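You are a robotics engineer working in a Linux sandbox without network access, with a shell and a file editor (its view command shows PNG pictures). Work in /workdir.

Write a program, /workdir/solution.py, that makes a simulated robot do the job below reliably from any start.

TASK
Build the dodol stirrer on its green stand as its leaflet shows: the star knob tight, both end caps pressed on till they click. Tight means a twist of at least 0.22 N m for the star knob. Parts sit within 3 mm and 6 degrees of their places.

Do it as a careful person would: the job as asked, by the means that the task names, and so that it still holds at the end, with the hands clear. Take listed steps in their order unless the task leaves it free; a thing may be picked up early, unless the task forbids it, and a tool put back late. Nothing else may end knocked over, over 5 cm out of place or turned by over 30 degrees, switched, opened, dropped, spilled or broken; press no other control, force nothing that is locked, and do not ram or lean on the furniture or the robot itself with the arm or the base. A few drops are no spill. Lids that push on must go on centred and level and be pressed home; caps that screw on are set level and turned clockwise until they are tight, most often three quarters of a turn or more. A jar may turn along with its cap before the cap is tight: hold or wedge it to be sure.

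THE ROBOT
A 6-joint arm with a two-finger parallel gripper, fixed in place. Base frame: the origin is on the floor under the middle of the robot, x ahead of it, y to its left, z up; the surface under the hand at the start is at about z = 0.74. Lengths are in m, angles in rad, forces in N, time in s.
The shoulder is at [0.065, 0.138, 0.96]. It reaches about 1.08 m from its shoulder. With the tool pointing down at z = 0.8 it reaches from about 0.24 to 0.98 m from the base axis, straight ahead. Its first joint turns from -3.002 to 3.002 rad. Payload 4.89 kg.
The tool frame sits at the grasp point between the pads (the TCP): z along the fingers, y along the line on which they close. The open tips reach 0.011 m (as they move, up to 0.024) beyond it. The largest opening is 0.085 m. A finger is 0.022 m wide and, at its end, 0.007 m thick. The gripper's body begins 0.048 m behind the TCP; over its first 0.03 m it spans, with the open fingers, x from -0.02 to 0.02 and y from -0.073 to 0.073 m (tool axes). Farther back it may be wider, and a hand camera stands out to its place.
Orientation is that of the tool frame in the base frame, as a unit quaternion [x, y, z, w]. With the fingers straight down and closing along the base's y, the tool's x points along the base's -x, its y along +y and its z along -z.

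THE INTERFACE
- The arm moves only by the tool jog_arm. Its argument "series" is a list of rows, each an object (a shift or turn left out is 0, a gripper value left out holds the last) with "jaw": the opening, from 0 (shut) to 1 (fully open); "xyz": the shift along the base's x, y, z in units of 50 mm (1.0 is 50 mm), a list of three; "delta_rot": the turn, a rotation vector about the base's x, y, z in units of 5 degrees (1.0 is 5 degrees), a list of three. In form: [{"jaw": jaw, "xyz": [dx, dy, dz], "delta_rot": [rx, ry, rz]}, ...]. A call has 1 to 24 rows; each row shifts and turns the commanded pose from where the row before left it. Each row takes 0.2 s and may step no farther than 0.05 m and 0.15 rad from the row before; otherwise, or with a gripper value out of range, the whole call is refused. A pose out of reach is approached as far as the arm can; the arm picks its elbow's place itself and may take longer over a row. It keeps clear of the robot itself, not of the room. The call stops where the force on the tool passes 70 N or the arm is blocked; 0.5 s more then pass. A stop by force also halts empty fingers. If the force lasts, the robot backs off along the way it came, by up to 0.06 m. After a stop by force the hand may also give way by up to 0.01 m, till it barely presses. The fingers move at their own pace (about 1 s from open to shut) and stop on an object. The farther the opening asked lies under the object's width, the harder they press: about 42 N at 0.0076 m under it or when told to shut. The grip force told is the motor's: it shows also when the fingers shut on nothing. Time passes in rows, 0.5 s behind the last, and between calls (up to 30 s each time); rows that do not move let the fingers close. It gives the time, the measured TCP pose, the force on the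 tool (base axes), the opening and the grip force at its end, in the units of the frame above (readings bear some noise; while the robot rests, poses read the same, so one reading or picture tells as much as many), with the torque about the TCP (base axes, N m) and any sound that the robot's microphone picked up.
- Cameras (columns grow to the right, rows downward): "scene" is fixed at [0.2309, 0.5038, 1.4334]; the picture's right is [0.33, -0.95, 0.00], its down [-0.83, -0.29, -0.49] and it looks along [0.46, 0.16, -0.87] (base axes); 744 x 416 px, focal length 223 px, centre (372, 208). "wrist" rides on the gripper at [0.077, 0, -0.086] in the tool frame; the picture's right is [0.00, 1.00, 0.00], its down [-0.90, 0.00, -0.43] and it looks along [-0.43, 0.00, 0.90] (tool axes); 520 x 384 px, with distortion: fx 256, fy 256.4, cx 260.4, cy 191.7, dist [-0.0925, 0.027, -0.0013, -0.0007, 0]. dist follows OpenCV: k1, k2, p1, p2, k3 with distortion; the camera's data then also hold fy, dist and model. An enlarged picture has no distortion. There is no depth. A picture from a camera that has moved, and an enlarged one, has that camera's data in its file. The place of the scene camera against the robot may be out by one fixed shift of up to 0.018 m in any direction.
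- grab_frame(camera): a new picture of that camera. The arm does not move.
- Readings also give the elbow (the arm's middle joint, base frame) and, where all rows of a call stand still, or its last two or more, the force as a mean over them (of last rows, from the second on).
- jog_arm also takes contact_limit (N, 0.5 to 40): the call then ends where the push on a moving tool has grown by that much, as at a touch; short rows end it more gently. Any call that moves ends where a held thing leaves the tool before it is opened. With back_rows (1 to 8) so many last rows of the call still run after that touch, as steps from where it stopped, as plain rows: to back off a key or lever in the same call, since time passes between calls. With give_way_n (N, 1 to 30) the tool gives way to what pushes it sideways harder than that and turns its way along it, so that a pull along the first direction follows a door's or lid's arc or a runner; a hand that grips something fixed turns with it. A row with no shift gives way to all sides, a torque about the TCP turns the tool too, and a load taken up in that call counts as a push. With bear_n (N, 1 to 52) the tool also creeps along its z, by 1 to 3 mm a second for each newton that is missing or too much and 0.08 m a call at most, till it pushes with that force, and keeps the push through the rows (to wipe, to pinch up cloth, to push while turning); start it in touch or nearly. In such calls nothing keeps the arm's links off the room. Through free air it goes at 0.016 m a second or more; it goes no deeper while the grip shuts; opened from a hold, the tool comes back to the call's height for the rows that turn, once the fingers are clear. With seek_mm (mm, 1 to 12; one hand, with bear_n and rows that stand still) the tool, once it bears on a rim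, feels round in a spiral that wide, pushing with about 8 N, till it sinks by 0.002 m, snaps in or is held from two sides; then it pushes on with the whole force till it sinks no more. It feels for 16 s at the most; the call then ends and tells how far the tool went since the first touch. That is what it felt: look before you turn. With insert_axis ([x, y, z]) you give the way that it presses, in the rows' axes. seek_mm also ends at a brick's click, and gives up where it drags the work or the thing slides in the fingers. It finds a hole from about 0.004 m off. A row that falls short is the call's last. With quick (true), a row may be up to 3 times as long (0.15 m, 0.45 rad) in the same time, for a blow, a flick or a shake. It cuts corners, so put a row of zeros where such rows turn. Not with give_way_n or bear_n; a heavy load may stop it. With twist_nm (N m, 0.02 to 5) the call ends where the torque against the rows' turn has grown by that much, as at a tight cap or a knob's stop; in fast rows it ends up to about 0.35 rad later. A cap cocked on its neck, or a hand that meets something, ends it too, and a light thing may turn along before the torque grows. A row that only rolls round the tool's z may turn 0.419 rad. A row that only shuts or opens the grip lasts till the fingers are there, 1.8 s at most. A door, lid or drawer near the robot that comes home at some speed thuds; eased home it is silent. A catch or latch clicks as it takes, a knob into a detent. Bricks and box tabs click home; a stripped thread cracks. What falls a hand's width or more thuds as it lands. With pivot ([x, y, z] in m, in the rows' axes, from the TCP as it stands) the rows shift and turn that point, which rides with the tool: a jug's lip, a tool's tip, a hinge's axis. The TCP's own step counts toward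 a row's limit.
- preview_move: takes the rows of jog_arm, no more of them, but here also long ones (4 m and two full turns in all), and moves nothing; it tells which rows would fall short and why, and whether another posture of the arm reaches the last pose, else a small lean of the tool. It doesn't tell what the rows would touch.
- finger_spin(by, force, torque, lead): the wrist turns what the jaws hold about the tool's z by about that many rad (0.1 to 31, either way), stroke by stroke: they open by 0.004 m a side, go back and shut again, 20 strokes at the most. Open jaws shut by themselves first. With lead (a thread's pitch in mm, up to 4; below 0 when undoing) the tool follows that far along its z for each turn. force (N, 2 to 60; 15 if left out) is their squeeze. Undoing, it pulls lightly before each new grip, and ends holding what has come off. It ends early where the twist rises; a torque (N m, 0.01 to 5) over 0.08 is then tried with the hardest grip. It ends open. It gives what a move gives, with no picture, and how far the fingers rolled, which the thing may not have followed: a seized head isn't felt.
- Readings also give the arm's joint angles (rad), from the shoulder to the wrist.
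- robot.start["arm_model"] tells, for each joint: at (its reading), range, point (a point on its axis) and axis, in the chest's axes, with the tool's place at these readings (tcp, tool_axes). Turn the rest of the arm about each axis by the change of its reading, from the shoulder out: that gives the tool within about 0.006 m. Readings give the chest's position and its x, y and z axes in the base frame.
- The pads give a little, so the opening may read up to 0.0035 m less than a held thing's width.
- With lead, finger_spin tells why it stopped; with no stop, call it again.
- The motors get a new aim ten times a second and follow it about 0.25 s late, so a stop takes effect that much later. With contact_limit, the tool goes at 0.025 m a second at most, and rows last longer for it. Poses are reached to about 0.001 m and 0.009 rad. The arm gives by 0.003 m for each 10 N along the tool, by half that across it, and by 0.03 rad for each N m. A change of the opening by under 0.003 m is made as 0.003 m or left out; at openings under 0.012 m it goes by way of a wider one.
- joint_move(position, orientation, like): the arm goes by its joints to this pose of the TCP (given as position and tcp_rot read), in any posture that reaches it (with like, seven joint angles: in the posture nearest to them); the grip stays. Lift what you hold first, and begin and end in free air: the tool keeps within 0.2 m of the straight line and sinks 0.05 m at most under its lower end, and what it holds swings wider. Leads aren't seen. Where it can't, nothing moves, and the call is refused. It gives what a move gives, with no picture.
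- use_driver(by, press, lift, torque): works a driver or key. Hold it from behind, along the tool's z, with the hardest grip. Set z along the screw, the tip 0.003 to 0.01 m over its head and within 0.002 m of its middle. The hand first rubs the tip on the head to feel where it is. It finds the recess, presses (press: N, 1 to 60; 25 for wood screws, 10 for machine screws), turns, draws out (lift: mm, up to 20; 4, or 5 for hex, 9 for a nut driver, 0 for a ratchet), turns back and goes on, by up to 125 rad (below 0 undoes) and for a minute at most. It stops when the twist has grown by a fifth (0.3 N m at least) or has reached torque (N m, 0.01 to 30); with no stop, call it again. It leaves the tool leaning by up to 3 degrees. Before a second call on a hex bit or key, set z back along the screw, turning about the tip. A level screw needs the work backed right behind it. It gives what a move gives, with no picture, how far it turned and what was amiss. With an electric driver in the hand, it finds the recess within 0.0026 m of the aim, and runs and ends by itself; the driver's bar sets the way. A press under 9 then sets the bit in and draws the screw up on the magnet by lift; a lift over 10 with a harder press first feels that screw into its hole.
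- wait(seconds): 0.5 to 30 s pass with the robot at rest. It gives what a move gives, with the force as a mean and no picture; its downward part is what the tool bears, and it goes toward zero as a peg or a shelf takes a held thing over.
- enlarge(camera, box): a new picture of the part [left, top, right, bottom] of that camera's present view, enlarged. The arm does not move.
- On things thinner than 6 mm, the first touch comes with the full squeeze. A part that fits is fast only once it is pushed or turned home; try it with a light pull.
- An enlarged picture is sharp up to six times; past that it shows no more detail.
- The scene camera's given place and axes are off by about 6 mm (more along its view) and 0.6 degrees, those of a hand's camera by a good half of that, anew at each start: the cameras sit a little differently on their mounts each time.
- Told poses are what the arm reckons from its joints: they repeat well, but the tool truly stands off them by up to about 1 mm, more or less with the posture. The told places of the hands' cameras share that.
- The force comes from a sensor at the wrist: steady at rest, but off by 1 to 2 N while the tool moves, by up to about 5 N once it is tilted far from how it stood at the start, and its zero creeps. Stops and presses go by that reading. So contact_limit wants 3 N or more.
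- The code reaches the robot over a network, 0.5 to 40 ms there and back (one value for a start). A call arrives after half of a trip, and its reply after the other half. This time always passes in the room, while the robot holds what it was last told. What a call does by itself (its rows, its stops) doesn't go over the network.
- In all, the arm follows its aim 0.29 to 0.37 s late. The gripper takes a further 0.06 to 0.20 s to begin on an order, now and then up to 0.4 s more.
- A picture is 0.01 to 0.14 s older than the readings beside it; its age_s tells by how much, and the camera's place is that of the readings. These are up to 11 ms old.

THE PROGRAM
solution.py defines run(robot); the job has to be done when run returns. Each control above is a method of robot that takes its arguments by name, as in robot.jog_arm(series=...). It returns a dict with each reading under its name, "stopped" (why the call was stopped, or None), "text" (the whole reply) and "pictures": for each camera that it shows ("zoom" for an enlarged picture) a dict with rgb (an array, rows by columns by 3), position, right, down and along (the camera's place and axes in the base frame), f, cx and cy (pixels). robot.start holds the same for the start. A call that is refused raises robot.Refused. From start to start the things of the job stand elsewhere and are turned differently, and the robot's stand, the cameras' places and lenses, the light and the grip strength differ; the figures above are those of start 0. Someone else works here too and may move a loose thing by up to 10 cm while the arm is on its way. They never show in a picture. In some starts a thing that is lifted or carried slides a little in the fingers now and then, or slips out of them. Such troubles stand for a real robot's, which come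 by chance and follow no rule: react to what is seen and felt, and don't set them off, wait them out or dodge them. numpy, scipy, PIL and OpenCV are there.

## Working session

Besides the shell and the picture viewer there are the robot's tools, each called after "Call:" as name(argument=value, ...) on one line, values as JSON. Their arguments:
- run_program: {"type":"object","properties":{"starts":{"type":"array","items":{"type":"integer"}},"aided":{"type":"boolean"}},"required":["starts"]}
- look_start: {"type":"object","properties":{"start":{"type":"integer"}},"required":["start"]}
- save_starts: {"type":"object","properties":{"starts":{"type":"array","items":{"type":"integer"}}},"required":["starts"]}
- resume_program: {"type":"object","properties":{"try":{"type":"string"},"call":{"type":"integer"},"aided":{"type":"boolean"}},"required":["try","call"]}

Start 0 reads:
time_s: 0.0
position: [0.6101, 0.1156, 1.1174]
tcp_rot: [0.0, 1.0, 0.001, 0.0]
wrist_force: [0.0, 0.0, 0.0]
torque: [0.0, 0.0, 0.0]
grip_width: 0.0853
grip_force: 0.1
joint angles: [-0.035, 0.127, 0.0, 1.499, 1.628, 1.569, -0.033]
elbow: [0.1139, 0.0052, 1.382]
chest position: [0.0, 0.0001, 0.9599]
chest axes: [[1.0, 0.0, 0.0], [0.0, 1.0, 0.0], [0.0, 0.0, 1.0]]
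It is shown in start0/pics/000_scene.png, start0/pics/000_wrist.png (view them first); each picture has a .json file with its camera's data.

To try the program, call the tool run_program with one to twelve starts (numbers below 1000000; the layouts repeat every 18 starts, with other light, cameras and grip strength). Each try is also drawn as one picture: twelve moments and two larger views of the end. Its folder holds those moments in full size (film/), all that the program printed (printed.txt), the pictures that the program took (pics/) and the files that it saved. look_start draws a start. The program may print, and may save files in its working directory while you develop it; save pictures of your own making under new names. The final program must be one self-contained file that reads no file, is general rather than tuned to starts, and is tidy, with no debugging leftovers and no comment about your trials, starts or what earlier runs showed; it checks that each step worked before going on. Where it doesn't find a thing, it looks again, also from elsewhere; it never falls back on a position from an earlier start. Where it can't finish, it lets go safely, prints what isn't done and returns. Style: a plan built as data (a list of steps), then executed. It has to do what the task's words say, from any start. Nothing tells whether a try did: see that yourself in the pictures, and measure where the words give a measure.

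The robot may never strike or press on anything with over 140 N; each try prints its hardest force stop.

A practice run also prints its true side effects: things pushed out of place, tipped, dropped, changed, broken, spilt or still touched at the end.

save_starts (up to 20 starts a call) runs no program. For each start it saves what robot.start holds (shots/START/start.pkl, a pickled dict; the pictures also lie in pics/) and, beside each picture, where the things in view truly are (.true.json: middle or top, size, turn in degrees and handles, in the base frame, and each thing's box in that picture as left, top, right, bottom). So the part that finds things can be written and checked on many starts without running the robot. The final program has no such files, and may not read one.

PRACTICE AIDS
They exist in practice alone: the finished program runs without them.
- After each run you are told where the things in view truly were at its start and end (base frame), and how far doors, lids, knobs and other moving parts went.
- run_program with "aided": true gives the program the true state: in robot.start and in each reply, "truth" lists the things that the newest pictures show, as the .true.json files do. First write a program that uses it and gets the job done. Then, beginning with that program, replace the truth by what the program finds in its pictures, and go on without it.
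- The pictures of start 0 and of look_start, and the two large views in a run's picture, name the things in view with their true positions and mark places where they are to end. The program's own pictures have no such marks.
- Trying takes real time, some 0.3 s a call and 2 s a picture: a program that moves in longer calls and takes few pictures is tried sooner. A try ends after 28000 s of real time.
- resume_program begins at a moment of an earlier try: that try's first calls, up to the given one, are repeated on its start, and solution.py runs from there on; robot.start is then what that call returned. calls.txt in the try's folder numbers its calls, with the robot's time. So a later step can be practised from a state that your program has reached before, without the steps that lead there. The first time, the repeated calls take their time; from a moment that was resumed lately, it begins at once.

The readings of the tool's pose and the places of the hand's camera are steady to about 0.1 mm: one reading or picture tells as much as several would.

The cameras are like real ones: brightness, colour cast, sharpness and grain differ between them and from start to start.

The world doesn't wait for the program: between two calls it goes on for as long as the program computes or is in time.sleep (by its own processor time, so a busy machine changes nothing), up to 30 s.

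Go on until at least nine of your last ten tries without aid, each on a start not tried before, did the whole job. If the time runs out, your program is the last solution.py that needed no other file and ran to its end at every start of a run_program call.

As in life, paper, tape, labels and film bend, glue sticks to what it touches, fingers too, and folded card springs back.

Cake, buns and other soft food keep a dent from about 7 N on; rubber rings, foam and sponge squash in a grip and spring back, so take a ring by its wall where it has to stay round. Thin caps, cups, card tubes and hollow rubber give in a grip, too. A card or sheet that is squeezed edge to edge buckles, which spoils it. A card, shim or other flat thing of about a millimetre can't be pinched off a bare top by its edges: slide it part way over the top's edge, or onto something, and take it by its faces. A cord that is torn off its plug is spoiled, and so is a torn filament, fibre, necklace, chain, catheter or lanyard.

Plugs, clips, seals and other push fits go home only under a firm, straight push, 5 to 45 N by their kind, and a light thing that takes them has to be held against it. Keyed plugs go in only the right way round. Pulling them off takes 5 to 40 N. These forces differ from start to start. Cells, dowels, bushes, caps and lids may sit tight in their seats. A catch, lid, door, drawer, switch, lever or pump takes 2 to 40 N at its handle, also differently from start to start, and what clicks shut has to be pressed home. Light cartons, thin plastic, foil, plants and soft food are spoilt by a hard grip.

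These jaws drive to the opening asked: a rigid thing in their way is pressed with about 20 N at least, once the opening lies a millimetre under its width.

```bash
cd /workdir; ls -laR . | head -50; cat start0/pics/*.json; nproc; python3 -V
```

```text
.:
total 16
drwxr-xr-x  4 agent agent 4096 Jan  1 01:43 .
drwxr-xr-x 22 root  root  4096 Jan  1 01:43 ..
drwxr-xr-x  2 agent agent 4096 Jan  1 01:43 pics
drwxr-xr-x  3 agent agent 4096 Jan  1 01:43 start0

./pics:
total 8
drwxr-xr-x 2 agent agent 4096 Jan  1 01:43 .
drwxr-xr-x 4 agent agent 4096 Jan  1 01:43 ..

./start0:
total 12
drwxr-xr-x 3 agent agent 4096 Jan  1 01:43 .
drwxr-xr-x 4 agent agent 4096 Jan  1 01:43 ..
drwxr-xr-x 2 agent agent 4096 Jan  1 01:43 pics

./start0/pics:
total 736
drwxr-xr-x 2 agent agent   4096 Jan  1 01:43 .
drwxr-xr-x 3 agent agent   4096 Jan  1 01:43 ..
-rw-r--r-- 1 agent agent    198 Jan  1  1970 000_scene.json
-rw-r--r-- 1 agent agent 438734 Jan  1  1970 000_scene.png
-rw-r--r-- 1 agent agent    273 Jan  1  1970 000_wrist.json
-rw-r--r-- 1 agent agent 294872 Jan  1  1970 000_wrist.png
{"position": [0.2309, 0.5038, 1.4334], "right": [0.3262, -0.9453, 0.0], "down": [-0.8266, -0.2852, -0.4852], "along": [0.4587, 0.1583, -0.8744], "f": 223.1, "cx": 372.0, "cy": 208.0, "age_s": 0.022}{"position": [0.5325, 0.1155, 1.2033], "right": [0.0001, 1.0, 0.001], "down": [0.9027, -0.0006, 0.4303], "along": [0.4303, 0.0009, -0.9027], "f": 256.0, "cx": 260.4, "cy": 191.7, "fy": 256.4, "dist": [-0.0925, 0.027, -0.0013, -0.0007, 0], "model": "radial", "age_s": 0.022}2
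Python 3.13.15
```

View /workdir/start0/pics/000_scene.png

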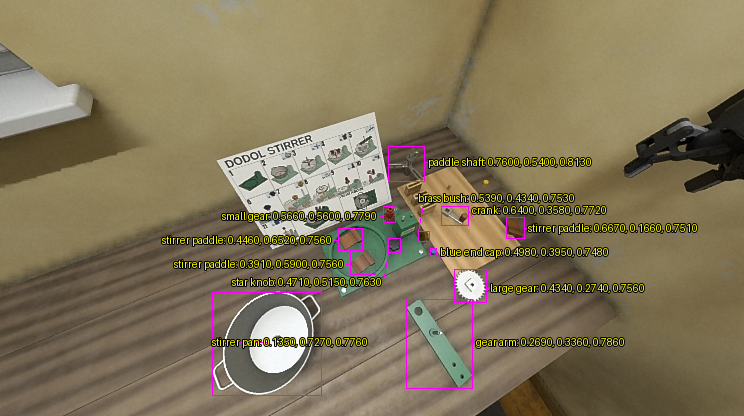

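View /workdir/start0/pics/000_wrist.png

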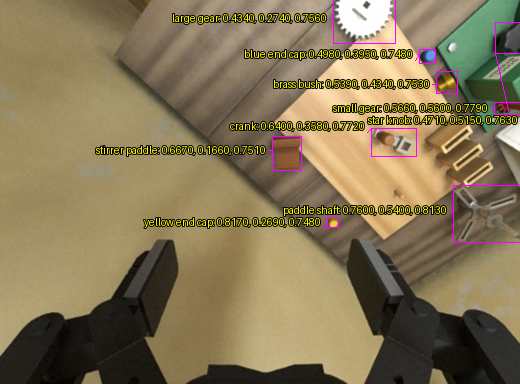

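Call:
save_starts(starts=[0,1,2,3,4,5,6,7,8,9,10,11,12,13,14,15,16,17])

```text
shots/0: start.pkl, pics/000_scene.true.json, pics/000_wrist.true.json
shots/1: start.pkl, pics/000_scene.true.json, pics/000_wrist.true.json
shots/2: start.pkl, pics/000_scene.true.json, pics/000_wrist.true.json
shots/3: start.pkl, pics/000_scene.true.json, pics/000_wrist.true.json
shots/4: start.pkl, pics/000_scene.true.json, pics/000_wrist.true.json
shots/5: start.pkl, pics/000_scene.true.json, pics/000_wrist.true.json
shots/6: start.pkl, pics/000_scene.true.json, pics/000_wrist.true.json
shots/7: start.pkl, pics/000_scene.true.json, pics/000_wrist.true.json
shots/8: start.pkl, pics/000_scene.true.json, pics/000_wrist.true.json
shots/9: start.pkl, pics/000_scene.true.json, pics/000_wrist.true.json
shots/10: start.pkl, pics/000_scene.true.json, pics/000_wrist.true.json
shots/11: start.pkl, pics/000_scene.true.json, pics/000_wrist.true.json
shots/12: start.pkl, pics/000_scene.true.json, pics/000_wrist.true.json
shots/13: start.pkl, pics/000_scene.true.json, pics/000_wrist.true.json
shots/14: start.pkl, pics/000_scene.true.json, pics/000_wrist.true.json
shots/15: start.pkl, pics/000_scene.true.json, pics/000_wrist.true.json
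shots/16: start.pkl, pics/000_scene.true.json, pics/000_wrist.true.json
shots/17: start.pkl, pics/000_scene.true.json, pics/000_wrist.true.json
```

```bash
cd /workdir; ls -R shots/0; cat shots/0/pics/000_scene.true.json; echo; cat shots/0/pics/000_wrist.true.json; python3 -c "
import pickle
s=pickle.load(open('shots/0/start.pkl','rb'))
for k,v in s.items():
    if k!='pictures': print(k,v)
for k,v in s['pictures'].items():
    print(k,{a:b for a,b in v.items() if a!='rgb'})
"; pip list 2>/dev/null; which gcc g++ cc; free -g
```

```text
shots/0:
pics
start.pkl

shots/0/pics:
000_scene.json
000_scene.png
000_scene.true.json
000_wrist.json
000_wrist.png
000_wrist.true.json
{"time_s": 0.0, "things": [{"name": "stirrer pan", "centre": [0.135, 0.727, 0.776], "size": [0.207, 0.269, 0.072], "yaw": 58.0, "tilt": 0, "foot_top_z": [0.74, 0.812], "box": [212, 292, 321, 395]}, {"name": "paddle shaft", "centre": [0.76, 0.54, 0.813], "size": [0.121, 0.139, 0.146], "yaw": -129.0, "tilt": 0, "foot_top_z": [0.74, 0.886], "box": [388, 146, 424, 181]}, {"name": "stirrer paddle", "centre": [0.446, 0.652, 0.756], "size": [0.05, 0.016, 0.064], "yaw": 52.0, "tilt": 83, "foot_top_z": [0.744, 0.768], "box": [338, 228, 362, 250]}, {"name": "stirrer paddle", "centre": [0.391, 0.59, 0.756], "size": [0.05, 0.016, 0.064], "yaw": 56.0, "tilt": 83, "foot_top_z": [0.744, 0.768], "box": [350, 249, 375, 274]}, {"name": "stirrer paddle", "centre": [0.667, 0.166, 0.751], "size": [0.05, 0.016, 0.064], "yaw": -84.0, "tilt": 81, "foot_top_z": [0.734, 0.769], "box": [506, 217, 524, 238]}, {"name": "gear arm", "centre": [0.269, 0.336, 0.786], "size": [0.206, 0.044, 0.092], "yaw": -128.0, "tilt": 0, "foot_top_z": [0.74, 0.832], "box": [406, 299, 472, 388]}, {"name": "brass bush", "centre": [0.539, 0.434, 0.753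], "size": [0.031, 0.031, 0.023], "yaw": -137.0, "tilt": 65, "foot_top_z": [0.735, 0.772], "box": [418, 231, 429, 241]}, {"name": "large gear", "centre": [0.434, 0.274, 0.756], "size": [0.089, 0.089, 0.022], "yaw": 146.0, "tilt": 6, "foot_top_z": [0.739, 0.773], "box": [454, 269, 486, 302]}, {"name": "small gear", "centre": [0.566, 0.56, 0.779], "size": [0.041, 0.041, 0.058], "yaw": 169.0, "tilt": 0, "foot_top_z": [0.75, 0.808], "box": [383, 206, 395, 222]}, {"name": "crank", "centre": [0.64, 0.358, 0.772], "size": [0.078, 0.027, 0.048], "yaw": -110.0, "tilt": 0, "foot_top_z": [0.748, 0.796], "box": [441, 206, 468, 225]}, {"name": "star knob", "centre": [0.471, 0.515, 0.763], "size": [0.039, 0.034, 0.027], "yaw": -138.0, "tilt": 0, "foot_top_z": [0.75, 0.777], "box": [388, 238, 400, 252]}, {"name": "yellow end cap", "centre": [0.817, 0.269, 0.748], "size": [0.018, 0.018, 0.016], "yaw": 113.0, "tilt": 0, "foot_top_z": [0.74, 0.756]}, {"name": "blue end cap", "centre": [0.498, 0.395, 0.748], "size": [0.018, 0.018, 0.016], "yaw": 77.0, "tilt": 0, "foot_top_z": [0.74, 0.756], "box": [430, 248, 436, 255]}]}
{"time_s": 0.0, "things": [{"name": "stirrer pan", "centre": [0.135, 0.727, 0.776], "size": [0.207, 0.269, 0.072], "yaw": 58.0, "tilt": 0, "foot_top_z": [0.74, 0.812]}, {"name": "paddle shaft", "centre": [0.76, 0.54, 0.813], "size": [0.121, 0.139, 0.146], "yaw": -129.0, "tilt": 0, "foot_top_z": [0.74, 0.886], "box": [453, 185, 524, 242]}, {"name": "stirrer paddle", "centre": [0.446, 0.652, 0.756], "size": [0.05, 0.016, 0.064], "yaw": 52.0, "tilt": 83, "foot_top_z": [0.744, 0.768]}, {"name": "stirrer paddle", "centre": [0.391, 0.59, 0.756], "size": [0.05, 0.016, 0.064], "yaw": 56.0, "tilt": 83, "foot_top_z": [0.744, 0.768]}, {"name": "stirrer paddle", "centre": [0.667, 0.166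, 0.751], "size": [0.05, 0.016, 0.064], "yaw": -84.0, "tilt": 81, "foot_top_z": [0.734, 0.769], "box": [272, 136, 301, 170]}, {"name": "gear arm", "centre": [0.269, 0.336, 0.786], "size": [0.206, 0.044, 0.092], "yaw": -128.0, "tilt": 0, "foot_top_z": [0.74, 0.832]}, {"name": "brass bush", "centre": [0.539, 0.434, 0.753], "size": [0.031, 0.031, 0.023], "yaw": -137.0, "tilt": 65, "foot_top_z": [0.735, 0.772], "box": [436, 71, 457, 93]}, {"name": "large gear", "centre": [0.434, 0.274, 0.756], "size": [0.089, 0.089, 0.022], "yaw": 146.0, "tilt": 6, "foot_top_z": [0.739, 0.773], "box": [333, -9, 395, 43]}, {"name": "small gear", "centre": [0.566, 0.56, 0.779], "size": [0.041, 0.041, 0.058], "yaw": 169.0, "tilt": 0, "foot_top_z": [0.75, 0.808], "box": [494, 102, 523, 114]}, {"name": "crank", "centre": [0.64, 0.358, 0.772], "size": [0.078, 0.027, 0.048], "yaw": -110.0, "tilt": 0, "foot_top_z": [0.748, 0.796], "box": [371, 128, 416, 156]}, {"name": "star knob", "centre": [0.471, 0.515, 0.763], "size": [0.039, 0.034, 0.027], "yaw": -138.0, "tilt": 0, "foot_top_z": [0.75, 0.777], "box": [495, 22, 523, 53]}, {"name": "yellow end cap", "centre": [0.817, 0.269, 0.748], "size": [0.018, 0.018, 0.016], "yaw": 113.0, "tilt": 0, "foot_top_z": [0.74, 0.756], "box": [327, 217, 338, 227]}, {"name": "blue end cap", "centre": [0.498, 0.395, 0.748], "size": [0.018, 0.018, 0.016], "yaw": 77.0, "tilt": 0, "foot_top_z": [0.74, 0.756], "box": [419, 49, 435, 63]}]}stopped None
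text time_s: 0.0
position: [0.6101, 0.1156, 1.1174]
tcp_rot: [0.0, 1.0, 0.001, 0.0]
wrist_force: [0.0, 0.0, 0.0]
torque: [0.0, 0.0, 0.0]
grip_width: 0.0853
grip_force: 0.1
joint angles: [-0.035, 0.127, 0.0, 1.499, 1.628, 1.569, -0.033]
elbow: [0.1139, 0.0052, 1.382]
chest position: [0.0, 0.0001, 0.9599]
chest axes: [[1.0, 0.0, 0.0], [0.0, 1.0, 0.0], [0.0, 0.0, 1.0]]
time_s 0.0
position [0.6101, 0.1156, 1.1174]
tcp_rot [0.0, 1.0, 0.001, 0.0]
wrist_force [0.0, 0.0, 0.0]
torque [0.0, 0.0, 0.0]
grip_width 0.0853
grip_force 0.1
joint angles [-0.035, 0.127, 0.0, 1.499, 1.628, 1.569, -0.033]
elbow [0.1139, 0.0052, 1.382]
chest position [0.0, 0.0001, 0.9599]
chest axes [[1.0, 0.0, 0.0], [0.0, 1.0, 0.0], [0.0, 0.0, 1.0]]
arm_model {'at': [-0.03421, 0.12776, 0.0, 1.49976, 1.62787, 1.56992, -0.03403], 'range': [[-2.96706, 2.96706], [-1.65806, 1.95477], [0.0, 0.0], [0.03491, 2.86234], [-1.15192, 4.76475], [-2.96706, 2.96706], [-3.05433, 3.05433]], 'point': [[0.06, 0.0, 0.0], [0.0647, 0.1379, 0.0], [0.0647, 0.1379, 0.0], [0.1144, 0.0051, 0.4215], [0.5055, -0.0083, 0.3993], [0.5098, 0.1187, 0.3993], [0.6098, 0.1153, 0.2993]], 'axis': [[0.0, 0.0, 1.0], [0.0342, 0.9994, 0.0], [0.0, 0.0, 0.0], [0.0342, 0.9994, 0.0], [-0.0342, -0.9994, 0.0], [-0.9994, 0.0342, -0.0004], [0.0004, 0.0009, -1.0]], 'slides': [False, False, False, False, False, False, False], 'tcp': [0.6099, 0.1155, 0.1573], 'tool_axes': [[-1.0, 0.0003, -0.0004], [0.0003, 1.0, 0.0009], [0.0004, 0.0009, -1.0]]}
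scene {'position': array([0.2309, 0.5038, 1.4334]), 'right': array([ 0.3262, -0.9453,  0.    ]), 'down': array([-0.8266, -0.2852, -0.4852]), 'along': array([ 0.4587,  0.1583, -0.8744]), 'f': 223.1, 'cx': 372.0, 'cy': 208.0, 'age_s': 0.022}
wrist {'position': array([0.5325, 0.1155, 1.2033]), 'right': array([1.e-04, 1.e+00, 1.e-03]), 'down': array([ 9.027e-01, -6.000e-04,  4.303e-01]), 'along': array([ 4.303e-01,  9.000e-04, -9.027e-01]), 'f': 256.0, 'cx': 260.4, 'cy': 191.7, 'fy': 256.4, 'dist': array([-0.0925,  0.027 , -0.0013, -0.0007,  0.    ]), 'model': 'radial', 'age_s': 0.022}
               total        used        free      shared  buff/cache   available
Mem:               3           0           3           0           0           3
Swap:              0           0           0which: no gcc in (/usr/local/sbin:/usr/local/bin:/usr/sbin:/usr/bin:/sbin:/bin)
which: no g++ in (/usr/local/sbin:/usr/local/bin:/usr/sbin:/usr/bin:/sbin:/bin)
which: no cc in (/usr/local/sbin:/usr/local/bin:/usr/sbin:/usr/bin:/sbin:/bin)
```

```bash
cd /workdir; python3 -c "
import numpy, scipy, cv2, PIL
print(numpy.__version__, scipy.__version__, cv2.__version__, PIL.__version__)
"; python3 -c "import matplotlib" ; python3 -c "import sklearn"; python3 -c "import torch"; python3 -c "import numba"; python3 -c "import mujoco"
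python3 - <<'E'
import pickle, json, numpy as np, cv2
for i in range(18):
    s=pickle.load(open(f'shots/{i}/start.pkl','rb'))
    t=json.load(open(f'shots/{i}/pics/000_scene.true.json'))
    sc=s['pictures']['scene']; w=s['pictures']['wrist']
    print(i, s['position'], s['tcp_rot'], s['chest position'], 'scene',sc['position'],sc['along'],sc['f'],sc['rgb'].shape,'wrist',w['f'],w['rgb'].shape, w['position'])
    for th in t['things']:
        print('    ',th['name'],th['centre'],th['size'],th['yaw'],th['tilt'],th['foot_top_z'], {k:v for k,v in th.items() if k not in('name','centre','size','yaw','tilt','foot_top_z','box')})
E
```

```text
2.3.5 1.16.1 4.12.0 12.3.0
0 [0.6101, 0.1156, 1.1174] [0.0, 1.0, 0.001, 0.0] [0.0, 0.0001, 0.9599] scene [0.2309 0.5038 1.4334] [ 0.4587  0.1583 -0.8744] 223.1 (416, 744, 3) wrist 256.0 (384, 520, 3) [0.5325 0.1155 1.2033]
     stirrer pan [0.135, 0.727, 0.776] [0.207, 0.269, 0.072] 58.0 0 [0.74, 0.812] {}
     paddle shaft [0.76, 0.54, 0.813] [0.121, 0.139, 0.146] -129.0 0 [0.74, 0.886] {}
     stirrer paddle [0.446, 0.652, 0.756] [0.05, 0.016, 0.064] 52.0 83 [0.744, 0.768] {}
     stirrer paddle [0.391, 0.59, 0.756] [0.05, 0.016, 0.064] 56.0 83 [0.744, 0.768] {}
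     stirrer paddle [0.667, 0.166, 0.751] [0.05, 0.016, 0.064] -84.0 81 [0.734, 0.769] {}
     gear arm [0.269, 0.336, 0.786] [0.206, 0.044, 0.092] -128.0 0 [0.74, 0.832] {}
     brass bush [0.539, 0.434, 0.753] [0.031, 0.031, 0.023] -137.0 65 [0.735, 0.772] {}
     large gear [0.434, 0.274, 0.756] [0.089, 0.089, 0.022] 146.0 6 [0.739, 0.773] {}
     small gear [0.566, 0.56, 0.779] [0.041, 0.041, 0.058] 169.0 0 [0.75, 0.808] {}
     crank [0.64, 0.358, 0.772] [0.078, 0.027, 0.048] -110.0 0 [0.748, 0.796] {}
     star knob [0.471, 0.515, 0.763] [0.039, 0.034, 0.027] -138.0 0 [0.75, 0.777] {}
     yellow end cap [0.817, 0.269, 0.748] [0.018, 0.018, 0.016] 113.0 0 [0.74, 0.756] {}
     blue end cap [0.498, 0.395, 0.748] [0.018, 0.018, 0.016] 77.0 0 [0.74, 0.756] {}
1 [0.0035, 0.5069, 1.0537] [0.0, 1.0, 0.0, 0.0] [-0.0001, 0.0, 0.9598] scene [0.3976 0.6401 1.4319] [-0.1015 -0.4147 -0.9043] 254.0 (416, 744, 3) wrist 256.0 (384, 520, 3) [-0.073   0.5071  1.1397]
     stirrer pan [0.01, 0.856, 0.776] [0.207, 0.269, 0.072] -121.0 0 [0.74, 0.812] {}
     paddle shaft [0.711, 0.447, 0.821] [0.121, 0.139, 0.146] -137.0 0 [0.748, 0.894] {}
     stirrer paddle [0.573, 0.459, 0.754] [0.05, 0.016, 0.064] 36.0 83 [0.742, 0.766] {}
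     stirrer paddle [0.326, 0.538, 0.753] [0.05, 0.016, 0.064] 78.0 81 [0.733, 0.772] {}
     stirrer paddle [0.668, 0.605, 0.752] [0.05, 0.016, 0.064] 41.0 83 [0.734, 0.77] {}
     gear arm [0.165, 0.489, 0.786] [0.206, 0.044, 0.092] 139.0 0 [0.74, 0.832] {}
     brass bush [0.535, 0.398, 0.759] [0.031, 0.031, 0.023] 80.0 0 [0.748, 0.771] {}
     large gear [0.315, 0.327, 0.751] [0.089, 0.089, 0.022] 64.0 0 [0.74, 0.762] {}
     small gear [0.456, 0.319, 0.777] [0.041, 0.041, 0.058] -28.0 0 [0.748, 0.806] {}
     crank [0.475, 0.519, 0.764] [0.078, 0.027, 0.048] -138.0 0 [0.74, 0.788] {}
     star knob [0.444, 0.198, 0.753] [0.039, 0.034, 0.027] -8.0 0 [0.74, 0.767] {}
     yellow end cap [0.567, 0.188, 0.748] [0.018, 0.018, 0.016] -145.0 0 [0.74, 0.756] {}
     blue end cap [0.673, 0.279, 0.748] [0.018, 0.018, 0.016] -9.0 0 [0.74, 0.756] {}
2 [-0.0513, 0.5499, 1.1297] [0.0, 1.0, 0.0, 0.0] [-0.0, -0.0, 0.9599] scene [0.054  0.6458 1.4419] [ 0.168  -0.1753 -0.9701] 244.0 (416, 744, 3) wrist 256.0 (384, 520, 3) [-0.1275  0.5496  1.2157]
     stirrer pan [0.074, 0.783, 0.776] [0.207, 0.269, 0.072] -173.0 0 [0.74, 0.812] {}
     paddle shaft [0.692, 0.309, 0.821] [0.121, 0.139, 0.146] 136.0 0 [0.748, 0.894] {}
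     stirrer paddle [0.456, 0.511, 0.756] [0.05, 0.016, 0.064] -131.0 83 [0.744, 0.768] {}
     stirrer paddle [0.429, 0.744, 0.761] [0.05, 0.016, 0.064] 177.0 106 [0.74, 0.781] {}
     stirrer paddle [0.349, 0.628, 0.756] [0.05, 0.016, 0.064] -60.0 83 [0.744, 0.768] {}
     gear arm [0.222, 0.499, 0.786] [0.206, 0.044, 0.092] -1.0 0 [0.74, 0.832] {}
     brass bush [0.371, 0.397, 0.751] [0.031, 0.031, 0.023] 15.0 0 [0.74, 0.763] {}
     large gear [0.371, 0.117, 0.751] [0.089, 0.089, 0.022] -77.0 0 [0.74, 0.762] {}
     small gear [0.589, 0.429, 0.777] [0.041, 0.041, 0.058] -45.0 0 [0.748, 0.806] {}
     crank [0.537, 0.585, 0.774] [0.078, 0.027, 0.048] -82.0 0 [0.75, 0.798] {}
     star knob [0.487, 0.655, 0.763] [0.039, 0.034, 0.027] -67.0 0 [0.75, 0.777] {}
     yellow end cap [0.346, 0.272, 0.748] [0.018, 0.018, 0.016] 123.0 0 [0.74, 0.756] {}
     blue end cap [0.42, 0.646, 0.758] [0.018, 0.018, 0.016] -38.0 0 [0.75, 0.766] {}
3 [0.383, 0.3782, 1.0666] [0.001, 1.0, 0.0, 0.0] [0.0001, 0.0001, 0.96] scene [0.4023 0.6466 1.4299] [ 0.0958 -0.1441 -0.9849] 267.7 (416, 744, 3) wrist 256.0 (384, 520, 3) [0.3067 0.3784 1.1525]
     stirrer pan [0.17, 0.585, 0.776] [0.207, 0.269, 0.072] -150.0 0 [0.74, 0.812] {}
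     paddle shaft [0.846, 0.352, 0.821] [0.121, 0.139, 0.146] -33.0 0 [0.748, 0.894] {}
     stirrer paddle [0.526, 0.562, 0.782] [0.05, 0.016, 0.064] -104.0 1 [0.75, 0.814] {}
     stirrer paddle [0.714, 0.369, 0.754] [0.05, 0.016, 0.064] 28.0 83 [0.742, 0.766] {}
     stirrer paddle [0.636, 0.498, 0.757] [0.05, 0.016, 0.064] -83.0 88 [0.746, 0.769] {}
     gear arm [0.334, 0.305, 0.786] [0.206, 0.044, 0.092] -114.0 0 [0.74, 0.832] {}
     brass bush [0.506, 0.364, 0.753] [0.031, 0.031, 0.023] -135.0 65 [0.729, 0.777] {}
     large gear [0.505, 0.218, 0.757] [0.089, 0.089, 0.022] 176.0 7 [0.738, 0.776] {}
     small gear [0.715, 0.102, 0.769] [0.041, 0.041, 0.058] 21.0 0 [0.74, 0.798] {}
     crank [0.612, 0.316, 0.772] [0.078, 0.027, 0.048] 28.0 0 [0.748, 0.796] {}
     star knob [0.435, 0.557, 0.763] [0.039, 0.034, 0.027] 141.0 0 [0.75, 0.777] {}
     yellow end cap [0.413, 0.481, 0.758] [0.018, 0.018, 0.016] -98.0 0 [0.75, 0.766] {}
     blue end cap [0.74, 0.156, 0.748] [0.018, 0.018, 0.016] -37.0 0 [0.74, 0.756] {}
     stirrer parts board [0.686, 0.318, 0.769] [0.25, 0.36, 0.058] -45.0 0 [0.74, 0.798] {}
4 [0.4945, 0.376, 1.0758] [0.0, 1.0, 0.0, 0.0] [-0.0, 0.0001, 0.96] scene [0.061  0.5072 1.4343] [ 0.4612  0.3022 -0.8342] 298.4 (416, 744, 3) wrist 256.0 (384, 520, 3) [0.4181 0.376  1.1616]
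     stirrer pan [0.24, 0.769, 0.776] [0.207, 0.269, 0.072] -147.0 0 [0.74, 0.812] {}
     paddle shaft [0.859, 0.433, 0.821] [0.121, 0.139, 0.146] 65.0 0 [0.748, 0.894] {}
     stirrer paddle [0.589, 0.637, 0.756] [0.05, 0.016, 0.064] 53.0 83 [0.744, 0.768] {}
     stirrer paddle [0.462, 0.567, 0.765] [0.05, 0.016, 0.064] -165.0 101 [0.75, 0.78] {}
     stirrer paddle [0.725, 0.548, 0.782] [0.05, 0.016, 0.064] -45.0 0 [0.75, 0.814] {}
     gear arm [0.306, 0.439, 0.786] [0.206, 0.044, 0.092] 143.0 0 [0.74, 0.832] {}
     brass bush [0.449, 0.417, 0.751] [0.031, 0.031, 0.023] 163.0 0 [0.74, 0.763] {}
     large gear [0.41, 0.23, 0.751] [0.089, 0.089, 0.022] -117.0 0 [0.74, 0.762] {}
     small gear [0.678, 0.308, 0.777] [0.041, 0.041, 0.058] -2.0 0 [0.748, 0.806] {}
     crank [0.71, 0.189, 0.768] [0.078, 0.027, 0.048] -78.0 7 [0.74, 0.797] {}
     star knob [0.615, 0.519, 0.753] [0.039, 0.034, 0.027] -139.0 0 [0.74, 0.767] {}
     yellow end cap [0.811, 0.27, 0.748] [0.018, 0.018, 0.016] -59.0 0 [0.74, 0.756] {}
     blue end cap [0.552, 0.359, 0.756] [0.018, 0.018, 0.016] 80.0 0 [0.748, 0.764] {}
     stirrer parts board [0.686, 0.389, 0.769] [0.25, 0.36, 0.058] -45.0 0 [0.74, 0.798] {}
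5 [0.4692, 0.2577, 1.0751] [0.0, 1.0, 0.001, 0.0] [0.0, -0.0001, 0.9599] scene [0.0702 0.6457 1.2814] [ 0.8455 -0.1803 -0.5026] 248.0 (416, 744, 3) wrist 256.0 (384, 520, 3) [0.3919 0.2578 1.1611]
     stirrer pan [0.537, 0.392, 0.776] [0.207, 0.269, 0.072] 9.0 0 [0.74, 0.812] {}
     paddle shaft [0.748, -0.36, 0.821] [0.121, 0.139, 0.146] 98.0 0 [0.748, 0.894] {}
     stirrer paddle [0.472, -0.038, 0.746] [0.05, 0.016, 0.064] -88.0 83 [0.734, 0.758] {}
     stirrer paddle [0.765, -0.033, 0.756] [0.05, 0.016, 0.064] 155.0 83 [0.744, 0.768] {}
     gear arm [0.416, 0.064, 0.786] [0.206, 0.044, 0.092] -93.0 0 [0.74, 0.832] {}
     brass bush [0.421, -0.133, 0.751] [0.031, 0.031, 0.023] 148.0 0 [0.74, 0.763] {}
     large gear [0.476, -0.345, 0.758] [0.089, 0.089, 0.022] -98.0 10 [0.739, 0.778] {}
     small gear [0.87, -0.181, 0.769] [0.041, 0.041, 0.058] 134.0 0 [0.74, 0.798] {}
     crank [0.554, -0.202, 0.772] [0.078, 0.027, 0.048] 135.0 0 [0.748, 0.796] {}
     star knob [0.657, 0.032, 0.763] [0.039, 0.034, 0.027] 10.0 0 [0.75, 0.777] {}
     yellow end cap [0.454, -0.23, 0.748] [0.018, 0.018, 0.016] -134.0 0 [0.74, 0.756] {}
     blue end cap [0.436, -0.436, 0.748] [0.018, 0.018, 0.016] 10.0 0 [0.74, 0.756] {}
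6 [0.5559, -0.0705, 1.0603] [0.0, 1.0, 0.0, 0.0] [-0.0001, 0.0001, 0.9601] scene [0.2331 0.4976 1.2736] [ 0.549  -0.1008 -0.8297] 223.1 (416, 744, 3) wrist 256.0 (384, 520, 3) [ 0.479  -0.0705  1.1464]
     stirrer pan [0.465, 0.438, 0.776] [0.207, 0.269, 0.072] 121.0 0 [0.74, 0.812] {}
     paddle shaft [0.808, -0.225, 0.821] [0.121, 0.139, 0.146] -81.0 0 [0.748, 0.894] {}
     stirrer paddle [0.782, 0.194, 0.758] [0.05, 0.016, 0.064] 93.0 110 [0.74, 0.777] {}
     stirrer paddle [0.545, -0.318, 0.754] [0.05, 0.016, 0.064] -106.0 83 [0.742, 0.766] {}
     stirrer paddle [0.592, 0.0, 0.753] [0.05, 0.016, 0.064] -87.0 90 [0.745, 0.761] {}
     gear arm [0.433, -0.244, 0.786] [0.206, 0.044, 0.092] -86.0 0 [0.74, 0.832] {}
     brass bush [0.528, -0.192, 0.759] [0.031, 0.031, 0.023] -39.0 0 [0.748, 0.771] {}
     large gear [0.421, 0.145, 0.751] [0.089, 0.089, 0.022] -147.0 0 [0.74, 0.762] {}
     small gear [0.651, -0.108, 0.777] [0.041, 0.041, 0.058] -65.0 0 [0.748, 0.806] {}
     crank [0.595, -0.317, 0.772] [0.078, 0.027, 0.048] 106.0 0 [0.748, 0.796] {}
     star knob [0.63, 0.126, 0.763] [0.039, 0.034, 0.027] 89.0 0 [0.75, 0.777] {}
     yellow end cap [0.562, -0.401, 0.748] [0.018, 0.018, 0.016] 128.0 0 [0.74, 0.756] {}
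     blue end cap [0.738, -0.393, 0.748] [0.018, 0.018, 0.016] 55.0 0 [0.74, 0.756] {}
     stirrer parts board [0.673, -0.205, 0.769] [0.25, 0.36, 0.058] -91.0 0 [0.74, 0.798] {}
7 [0.5547, 0.0316, 1.106] [0.0, 1.0, 0.0, 0.001] [0.0, 0.0001, 0.9599] scene [0.0618 0.5009 1.2735] [ 0.4942  0.0372 -0.8685] 223.1 (416, 744, 3) wrist 256.0 (384, 520, 3) [0.4774 0.0319 1.1918]
     stirrer pan [0.272, 0.766, 0.776] [0.207, 0.269, 0.072] -38.0 0 [0.74, 0.812] {}
     paddle shaft [0.845, 0.446, 0.821] [0.121, 0.139, 0.146] -39.0 0 [0.748, 0.894] {}
     stirrer paddle [0.665, 0.444, 0.754] [0.05, 0.016, 0.064] 114.0 83 [0.742, 0.766] {}
     stirrer paddle [0.571, 0.703, 0.764] [0.05, 0.016, 0.064] -44.0 67 [0.744, 0.784] {}
     stirrer paddle [0.845, 0.589, 0.75] [0.05, 0.016, 0.064] 83.0 94 [0.74, 0.76] {}
     gear arm [0.315, 0.441, 0.786] [0.206, 0.044, 0.092] -117.0 0 [0.74, 0.832] {}
     brass bush [0.491, 0.344, 0.751] [0.031, 0.031, 0.023] 25.0 0 [0.74, 0.763] {}
     large gear [0.606, 0.376, 0.759] [0.089, 0.089, 0.022] 31.0 0 [0.748, 0.77] {}
     small gear [0.655, 0.205, 0.773] [0.041, 0.041, 0.058] -174.0 16 [0.737, 0.809] {}
     crank [0.777, 0.332, 0.772] [0.078, 0.027, 0.048] 162.0 0 [0.748, 0.796] {}
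     star knob [0.913, 0.308, 0.753] [0.039, 0.034, 0.027] -135.0 0 [0.74, 0.767] {}
     yellow end cap [0.446, 0.503, 0.749] [0.018, 0.018, 0.016] 128.0 87 [0.736, 0.762] {}
     blue end cap [0.579, 0.188, 0.748] [0.018, 0.018, 0.016] 124.0 0 [0.74, 0.756] {}
8 [0.4648, -0.1829, 1.1001] [-0.001, 1.0, 0.0, 0.0] [-0.0001, -0.0001, 0.96] scene [0.0704 0.4986 1.2846] [ 0.8556 -0.0575 -0.5144] 223.1 (416, 744, 3) wrist 256.0 (384, 520, 3) [ 0.3882 -0.1829  1.186 ]
     stirrer pan [0.643, 0.539, 0.776] [0.207, 0.269, 0.072] -92.0 0 [0.74, 0.812] {}
     paddle shaft [0.89, -0.231, 0.821] [0.121, 0.139, 0.146] 0.0 0 [0.748, 0.894] {}
     stirrer paddle [0.68, 0.001, 0.746] [0.05, 0.016, 0.064] -76.0 83 [0.734, 0.758] {}
     stirrer paddle [0.731, -0.321, 0.746] [0.05, 0.016, 0.064] 74.0 83 [0.734, 0.758] {}
     stirrer paddle [0.888, 0.048, 0.756] [0.05, 0.016, 0.064] 152.0 83 [0.744, 0.768] {}
     gear arm [0.606, 0.251, 0.786] [0.206, 0.044, 0.092] -122.0 0 [0.74, 0.832] {}
     brass bush [0.627, -0.007, 0.751] [0.031, 0.031, 0.023] -49.0 0 [0.74, 0.763] {}
     large gear [0.519, -0.2, 0.751] [0.089, 0.089, 0.022] 77.0 0 [0.74, 0.762] {}
     small gear [0.666, -0.138, 0.777] [0.041, 0.041, 0.058] 159.0 0 [0.748, 0.806] {}
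     crank [0.777, 0.034, 0.774] [0.078, 0.027, 0.048] -119.0 0 [0.75, 0.798] {}
     star knob [0.742, -0.218, 0.761] [0.039, 0.034, 0.027] -178.0 0 [0.748, 0.775] {}
     yellow end cap [0.541, 0.061, 0.748] [0.018, 0.018, 0.016] 125.0 0 [0.74, 0.756] {}
9 [0.4724, 0.4273, 1.069] [0.0, 1.0, 0.0, 0.0] [-0.0001, -0.0001, 0.9601] scene [0.0556 0.5086 1.2719] [ 0.2361  0.3585 -0.9032] 223.1 (416, 744, 3) wrist 256.0 (384, 520, 3) [0.3953 0.4272 1.155 ]
     stirrer pan [0.171, 0.796, 0.776] [0.207, 0.269, 0.072] -94.0 0 [0.74, 0.812] {}
     paddle shaft [0.864, 0.301, 0.786] [0.121, 0.139, 0.146] -159.0 54 [0.671, 0.902] {}
     stirrer paddle [0.457, 0.615, 0.756] [0.05, 0.016, 0.064] -43.0 83 [0.744, 0.768] {}
     stirrer paddle [0.477, 0.391, 0.75] [0.05, 0.016, 0.064] 25.0 78 [0.734, 0.766] {}
     stirrer paddle [0.688, 0.298, 0.754] [0.05, 0.016, 0.064] 114.0 83 [0.742, 0.766] {}
     gear arm [0.348, 0.527, 0.786] [0.206, 0.044, 0.092] -49.0 0 [0.74, 0.832] {}
     brass bush [0.796, 0.245, 0.751] [0.031, 0.031, 0.023] -47.0 0 [0.74, 0.763] {}
     large gear [0.573, 0.359, 0.759] [0.089, 0.089, 0.022] -47.0 0 [0.748, 0.77] {}
     small gear [0.42, 0.327, 0.769] [0.041, 0.041, 0.058] 120.0 0 [0.74, 0.798] {}
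     crank [0.639, 0.467, 0.772] [0.078, 0.027, 0.048] -4.0 0 [0.748, 0.796] {}
     star knob [0.319, 0.463, 0.753] [0.039, 0.034, 0.027] -49.0 0 [0.74, 0.767] {}
     yellow end cap [0.507, 0.171, 0.748] [0.018, 0.018, 0.016] 88.0 0 [0.74, 0.756] {}
     stirrer parts board [0.705, 0.393, 0.769] [0.25, 0.36, 0.058] -47.0 0 [0.74, 0.798] {}
10 [0.4973, 0.2932, 1.073] [0.002, 1.0, 0.001, -0.001] [0.0002, -0.0, 0.96] scene [0.0607 0.6507 1.433 ] [ 0.4486  0.0272 -0.8933] 299.6 (416, 744, 3) wrist 256.0 (384, 520, 3) [0.4204 0.2935 1.1589]
     stirrer pan [0.171, 0.768, 0.776] [0.207, 0.269, 0.072] -122.0 0 [0.74, 0.812] {}
     paddle shaft [0.79, 0.162, 0.814] [0.121, 0.139, 0.146] 138.0 36 [0.718, 0.91] {}
     stirrer paddle [0.647, 0.209, 0.754] [0.05, 0.016, 0.064] 86.0 83 [0.742, 0.766] {}
     stirrer paddle [0.575, 0.589, 0.756] [0.05, 0.016, 0.064] 27.0 83 [0.744, 0.768] {}
     stirrer paddle [0.516, 0.434, 0.758] [0.05, 0.016, 0.064] 145.0 90 [0.75, 0.766] {}
     gear arm [0.308, 0.36, 0.786] [0.206, 0.044, 0.092] 26.0 0 [0.74, 0.832] {}
     brass bush [0.443, 0.354, 0.751] [0.031, 0.031, 0.023] -148.0 0 [0.74, 0.763] {}
     large gear [0.54, 0.286, 0.759] [0.089, 0.089, 0.022] 44.0 0 [0.748, 0.77] {}
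     small gear [0.391, 0.283, 0.769] [0.041, 0.041, 0.058] -178.0 0 [0.74, 0.798] {}
     crank [0.417, 0.174, 0.764] [0.078, 0.027, 0.048] 50.0 0 [0.74, 0.788] {}
     star knob [0.563, 0.395, 0.753] [0.039, 0.034, 0.027] -74.0 0 [0.74, 0.767] {}
     yellow end cap [0.438, 0.6, 0.758] [0.018, 0.018, 0.016] -119.0 0 [0.75, 0.766] {}
     blue end cap [0.689, 0.277, 0.756] [0.018, 0.018, 0.016] 88.0 0 [0.748, 0.764] {}
     stirrer parts board [0.708, 0.315, 0.769] [0.25, 0.36, 0.058] -39.0 0 [0.74, 0.798] {}
11 [0.2597, 0.4194, 1.1285] [-0.001, 1.0, 0.0, 0.0] [0.0, 0.0, 0.96] scene [0.3994 0.6421 1.4318] [-0.0256 -0.3314 -0.9432] 250.2 (416, 744, 3) wrist 256.0 (384, 520, 3) [0.1829 0.4189 1.2143]
     stirrer pan [0.2, 0.89, 0.776] [0.207, 0.269, 0.072] 128.0 0 [0.74, 0.812] {}
     paddle shaft [0.854, 0.466, 0.821] [0.121, 0.139, 0.146] 47.0 0 [0.748, 0.894] {}
     stirrer paddle [0.483, 0.696, 0.756] [0.05, 0.016, 0.064] 78.0 83 [0.744, 0.768] {}
     stirrer paddle [0.719, 0.301, 0.752] [0.05, 0.016, 0.064] 109.0 89 [0.739, 0.765] {}
     stirrer paddle [0.829, 0.626, 0.746] [0.05, 0.016, 0.064] 80.0 83 [0.734, 0.758] {}
     gear arm [0.334, 0.467, 0.786] [0.206, 0.044, 0.092] 125.0 0 [0.74, 0.832] {}
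     brass bush [0.675, 0.39, 0.759] [0.031, 0.031, 0.023] 99.0 0 [0.748, 0.771] {}
     large gear [0.588, 0.5, 0.759] [0.089, 0.089, 0.022] 43.0 0 [0.748, 0.77] {}
     small gear [0.81, 0.346, 0.769] [0.041, 0.041, 0.058] -108.0 0 [0.74, 0.798] {}
     crank [0.689, 0.224, 0.764] [0.078, 0.027, 0.048] 137.0 0 [0.74, 0.788] {}
     star knob [0.479, 0.316, 0.753] [0.039, 0.034, 0.027] 50.0 0 [0.74, 0.767] {}
     yellow end cap [0.419, 0.516, 0.748] [0.018, 0.018, 0.016] 122.0 0 [0.74, 0.756] {}
     blue end cap [0.494, 0.581, 0.758] [0.018, 0.018, 0.016] 109.0 0 [0.75, 0.766] {}
12 [0.4075, 0.2657, 1.0378] [0.0, 1.0, 0.0, 0.0] [-0.0001, 0.0001, 0.9601] scene [0.2265 0.5034 1.4396] [ 0.2719  0.1432 -0.9516] 309.1 (416, 744, 3) wrist 256.0 (384, 520, 3) [0.3308 0.2658 1.1241]
     stirrer pan [0.195, 0.808, 0.776] [0.207, 0.269, 0.072] 140.0 0 [0.74, 0.812] {}
     paddle shaft [0.821, 0.406, 0.821] [0.121, 0.139, 0.146] 128.0 0 [0.748, 0.894] {}
     stirrer paddle [0.795, 0.505, 0.746] [0.05, 0.016, 0.064] -134.0 83 [0.734, 0.758] {}
     stirrer paddle [0.438, 0.537, 0.756] [0.05, 0.016, 0.064] 96.0 83 [0.744, 0.768] {}
     stirrer paddle [0.497, 0.583, 0.756] [0.05, 0.016, 0.064] 107.0 83 [0.744, 0.768] {}
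     gear arm [0.323, 0.43, 0.786] [0.206, 0.044, 0.092] 131.0 0 [0.74, 0.832] {}
     brass bush [0.766, 0.137, 0.751] [0.031, 0.031, 0.023] 139.0 0 [0.74, 0.763] {}
     large gear [0.531, 0.186, 0.756] [0.089, 0.089, 0.022] 18.0 7 [0.738, 0.774] {}
     small gear [0.494, 0.043, 0.769] [0.041, 0.041, 0.058] -160.0 0 [0.74, 0.798] {}
     crank [0.75, 0.256, 0.772] [0.078, 0.027, 0.048] -165.0 0 [0.748, 0.796] {}
     star knob [0.425, 0.316, 0.753] [0.039, 0.034, 0.027] -151.0 0 [0.74, 0.767] {}
     yellow end cap [0.659, 0.497, 0.749] [0.018, 0.018, 0.016] 46.0 86 [0.736, 0.762] {}
     blue end cap [0.52, 0.48, 0.758] [0.018, 0.018, 0.016] 3.0 0 [0.75, 0.766] {}
     stirrer parts board [0.686, 0.318, 0.769] [0.25, 0.36, 0.058] -45.0 0 [0.74, 0.798] {}
13 [0.5259, 0.1931, 1.091] [0.0, 1.0, 0.0, 0.0] [-0.0002, 0.0, 0.96] scene [0.3977 0.6403 1.4326] [-0.0968 -0.4087 -0.9075] 250.1 (416, 744, 3) wrist 256.0 (384, 520, 3) [0.4496 0.193  1.177 ]
     stirrer pan [0.146, 0.802, 0.776] [0.207, 0.269, 0.072] -59.0 0 [0.74, 0.812] {}
     paddle shaft [0.825, 0.442, 0.821] [0.121, 0.139, 0.146] -125.0 0 [0.748, 0.894] {}
     stirrer paddle [0.407, 0.511, 0.746] [0.05, 0.016, 0.064] -144.0 83 [0.734, 0.758] {}
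     stirrer paddle [0.459, 0.557, 0.756] [0.05, 0.016, 0.064] -33.0 83 [0.744, 0.768] {}
     stirrer paddle [0.444, 0.731, 0.762] [0.05, 0.016, 0.064] 33.0 82 [0.743, 0.781] {}
     gear arm [0.323, 0.454, 0.786] [0.206, 0.044, 0.092] -45.0 0 [0.74, 0.832] {}
     brass bush [0.712, 0.238, 0.751] [0.031, 0.031, 0.023] -107.0 0 [0.74, 0.763] {}
     large gear [0.532, 0.422, 0.759] [0.089, 0.089, 0.022] 102.0 0 [0.748, 0.77] {}
     small gear [0.552, 0.281, 0.777] [0.041, 0.041, 0.058] -94.0 0 [0.748, 0.806] {}
     crank [0.688, 0.317, 0.772] [0.078, 0.027, 0.048] 73.0 0 [0.748, 0.796] {}
     star knob [0.53, 0.643, 0.763] [0.039, 0.034, 0.027] 30.0 0 [0.75, 0.777] {}
     yellow end cap [0.485, 0.67, 0.758] [0.018, 0.018, 0.016] 109.0 0 [0.75, 0.766] {}
     blue end cap [0.442, 0.245, 0.748] [0.018, 0.018, 0.016] 75.0 0 [0.74, 0.756] {}
     stirrer parts board [0.651, 0.424, 0.769] [0.25, 0.36, 0.058] -45.0 0 [0.74, 0.798] {}
14 [0.4186, 0.4188, 1.0617] [0.001, 1.0, 0.0, 0.0] [0.0, -0.0001, 0.9601] scene [0.0583 0.6438 1.4327] [ 0.3505 -0.2574 -0.9005] 268.1 (416, 744, 3) wrist 256.0 (384, 520, 3) [0.3419 0.4195 1.1478]
     stirrer pan [0.182, 0.707, 0.776] [0.207, 0.269, 0.072] -36.0 0 [0.74, 0.812] {}
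     paddle shaft [0.856, 0.448, 0.821] [0.121, 0.139, 0.146] -139.0 0 [0.748, 0.894] {}
     stirrer paddle [0.595, 0.631, 0.756] [0.05, 0.016, 0.064] -58.0 82 [0.743, 0.768] {}
     stirrer paddle [0.658, 0.288, 0.754] [0.05, 0.016, 0.064] -15.0 83 [0.742, 0.766] {}
     stirrer paddle [0.449, 0.597, 0.756] [0.05, 0.016, 0.064] 90.0 83 [0.744, 0.768] {}
     gear arm [0.367, 0.417, 0.786] [0.206, 0.044, 0.092] -57.0 0 [0.74, 0.832] {}
     brass bush [0.513, 0.157, 0.751] [0.031, 0.031, 0.023] 160.0 0 [0.74, 0.763] {}
     large gear [0.601, 0.37, 0.759] [0.089, 0.089, 0.022] -47.0 0 [0.748, 0.77] {}
     small gear [0.534, 0.071, 0.769] [0.041, 0.041, 0.058] 7.0 0 [0.74, 0.798] {}
     crank [0.467, 0.241, 0.764] [0.078, 0.027, 0.048] 121.0 0 [0.74, 0.788] {}
     star knob [0.507, 0.659, 0.763] [0.039, 0.034, 0.027] -107.0 0 [0.75, 0.777] {}
     yellow end cap [0.516, 0.433, 0.748] [0.018, 0.018, 0.016] -165.0 0 [0.74, 0.756] {}
     blue end cap [0.524, 0.532, 0.758] [0.018, 0.018, 0.016] -76.0 0 [0.75, 0.766] {}
     stirrer parts board [0.733, 0.404, 0.769] [0.25, 0.36, 0.058] -47.0 0 [0.74, 0.798] {}
15 [0.3142, 0.4795, 1.0518] [-0.001, 1.0, -0.001, 0.0] [0.0001, 0.0, 0.96] scene [0.4045 0.6475 1.431 ] [ 0.1891 -0.1076 -0.976 ] 223.1 (416, 744, 3) wrist 256.0 (384, 520, 3) [0.2375 0.4795 1.1377]
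     stirrer pan [0.18, 0.755, 0.776] [0.207, 0.269, 0.072] -93.0 0 [0.74, 0.812] {}
     paddle shaft [0.91, 0.441, 0.821] [0.121, 0.139, 0.146] -106.0 0 [0.748, 0.894] {}
     stirrer paddle [0.505, 0.304, 0.746] [0.05, 0.016, 0.064] 164.0 83 [0.734, 0.758] {}
     stirrer paddle [0.533, 0.631, 0.756] [0.05, 0.016, 0.064] -147.0 83 [0.744, 0.768] {}
     stirrer paddle [0.922, 0.595, 0.754] [0.05, 0.016, 0.064] -14.0 83 [0.742, 0.766] {}
     gear arm [0.3, 0.467, 0.786] [0.206, 0.044, 0.092] 110.0 0 [0.74, 0.832] {}
     brass bush [0.713, 0.268, 0.751] [0.031, 0.031, 0.023] -130.0 0 [0.74, 0.763] {}
     large gear [0.647, 0.187, 0.751] [0.089, 0.089, 0.022] -164.0 0 [0.74, 0.762] {}
     small gear [0.501, 0.424, 0.769] [0.041, 0.041, 0.058] -99.0 0 [0.74, 0.798] {}
     crank [0.703, 0.416, 0.772] [0.078, 0.027, 0.048] -66.0 0 [0.748, 0.796] {}
     star knob [0.584, 0.395, 0.753] [0.039, 0.034, 0.027] 101.0 0 [0.74, 0.767] {}
     yellow end cap [0.707, 0.642, 0.748] [0.018, 0.018, 0.016] 114.0 0 [0.74, 0.756] {}
     blue end cap [0.448, 0.53, 0.748] [0.018, 0.018, 0.016] -84.0 0 [0.74, 0.756] {}
16 [0.2773, 0.4008, 1.0563] [0.0, 1.0, 0.0, 0.0] [0.0001, -0.0001, 0.9598] scene [0.0589 0.6469 1.435 ] [ 0.3753 -0.1279 -0.9181] 260.4 (416, 744, 3) wrist 256.0 (384, 520, 3) [0.2008 0.4007 1.1423]
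     stirrer pan [0.221, 0.861, 0.776] [0.207, 0.269, 0.072] 37.0 0 [0.74, 0.812] {}
     paddle shaft [0.792, 0.488, 0.821] [0.121, 0.139, 0.146] -45.0 0 [0.748, 0.894] {}
     stirrer paddle [0.819, 0.637, 0.746] [0.05, 0.016, 0.064] -165.0 83 [0.734, 0.758] {}
     stirrer paddle [0.491, 0.709, 0.756] [0.05, 0.016, 0.064] 170.0 83 [0.744, 0.768] {}
     stirrer paddle [0.649, 0.678, 0.754] [0.05, 0.016, 0.064] 43.0 83 [0.734, 0.773] {}
     gear arm [0.317, 0.515, 0.786] [0.206, 0.044, 0.092] -94.0 0 [0.74, 0.832] {}
     brass bush [0.591, 0.327, 0.759] [0.031, 0.031, 0.023] -147.0 0 [0.748, 0.771] {}
     large gear [0.519, 0.403, 0.759] [0.089, 0.089, 0.022] 38.0 0 [0.748, 0.77] {}
     small gear [0.689, 0.209, 0.769] [0.041, 0.041, 0.058] -48.0 0 [0.74, 0.798] {}
     crank [0.502, 0.57, 0.774] [0.078, 0.027, 0.048] 64.0 0 [0.75, 0.798] {}
     star knob [0.433, 0.613, 0.763] [0.039, 0.034, 0.027] 77.0 0 [0.75, 0.777] {}
     yellow end cap [0.559, 0.666, 0.758] [0.018, 0.018, 0.016] -13.0 0 [0.75, 0.766] {}
     blue end cap [0.769, 0.313, 0.748] [0.018, 0.018, 0.016] 70.0 0 [0.74, 0.756] {}
17 [0.494, 0.1634, 1.1285] [0.0, 1.0, 0.0, 0.0] [-0.0001, -0.0002, 0.96] scene [0.0594 0.4933 1.4325] [ 0.3952 -0.2796 -0.875 ] 223.1 (416, 744, 3) wrist 256.0 (384, 520, 3) [0.4169 0.1636 1.2145]
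     stirrer pan [0.163, 0.736, 0.776] [0.207, 0.269, 0.072] 164.0 0 [0.74, 0.812] {}
     paddle shaft [0.926, 0.485, 0.813] [0.121, 0.139, 0.146] -85.0 0 [0.74, 0.886] {}
     stirrer paddle [0.612, 0.36, 0.754] [0.05, 0.016, 0.064] 33.0 83 [0.742, 0.766] {}
     stirrer paddle [0.785, 0.294, 0.752] [0.05, 0.016, 0.064] 103.0 89 [0.739, 0.764] {}
     stirrer paddle [0.615, 0.514, 0.755] [0.05, 0.016, 0.064] 129.0 84 [0.743, 0.768] {}
     gear arm [0.335, 0.464, 0.786] [0.206, 0.044, 0.092] -133.0 0 [0.74, 0.832] {}
     brass bush [0.678, 0.435, 0.759] [0.031, 0.031, 0.023] -140.0 0 [0.748, 0.771] {}
     large gear [0.476, 0.221, 0.751] [0.089, 0.089, 0.022] -38.0 0 [0.74, 0.762] {}
     small gear [0.523, 0.704, 0.779] [0.041, 0.041, 0.058] -108.0 0 [0.75, 0.808] {}
     crank [0.397, 0.427, 0.764] [0.078, 0.027, 0.048] 41.0 0 [0.74, 0.788] {}
     star knob [0.8, 0.664, 0.753] [0.039, 0.034, 0.027] 88.0 0 [0.74, 0.767] {}
     yellow end cap [0.47, 0.472, 0.748] [0.018, 0.018, 0.016] 108.0 0 [0.74, 0.756] {}
     blue end cap [0.538, 0.339, 0.749] [0.018, 0.018, 0.016] -47.0 90 [0.738, 0.759] {}Traceback (most recent call last):
  File "<string>", line 1, in <module>
    import matplotlib
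ModuleNotFoundError: No module named 'matplotlib'
Traceback (most recent call last):
  File "<string>", line 1, in <module>
    import sklearn
ModuleNotFoundError: No module named 'sklearn'
Traceback (most recent call last):
  File "<string>", line 1, in <module>
    import torch
ModuleNotFoundError: No module named 'torch'
Traceback (most recent call last):
  File "<string>", line 1, in <module>
    import numba
ModuleNotFoundError: No module named 'numba'
```

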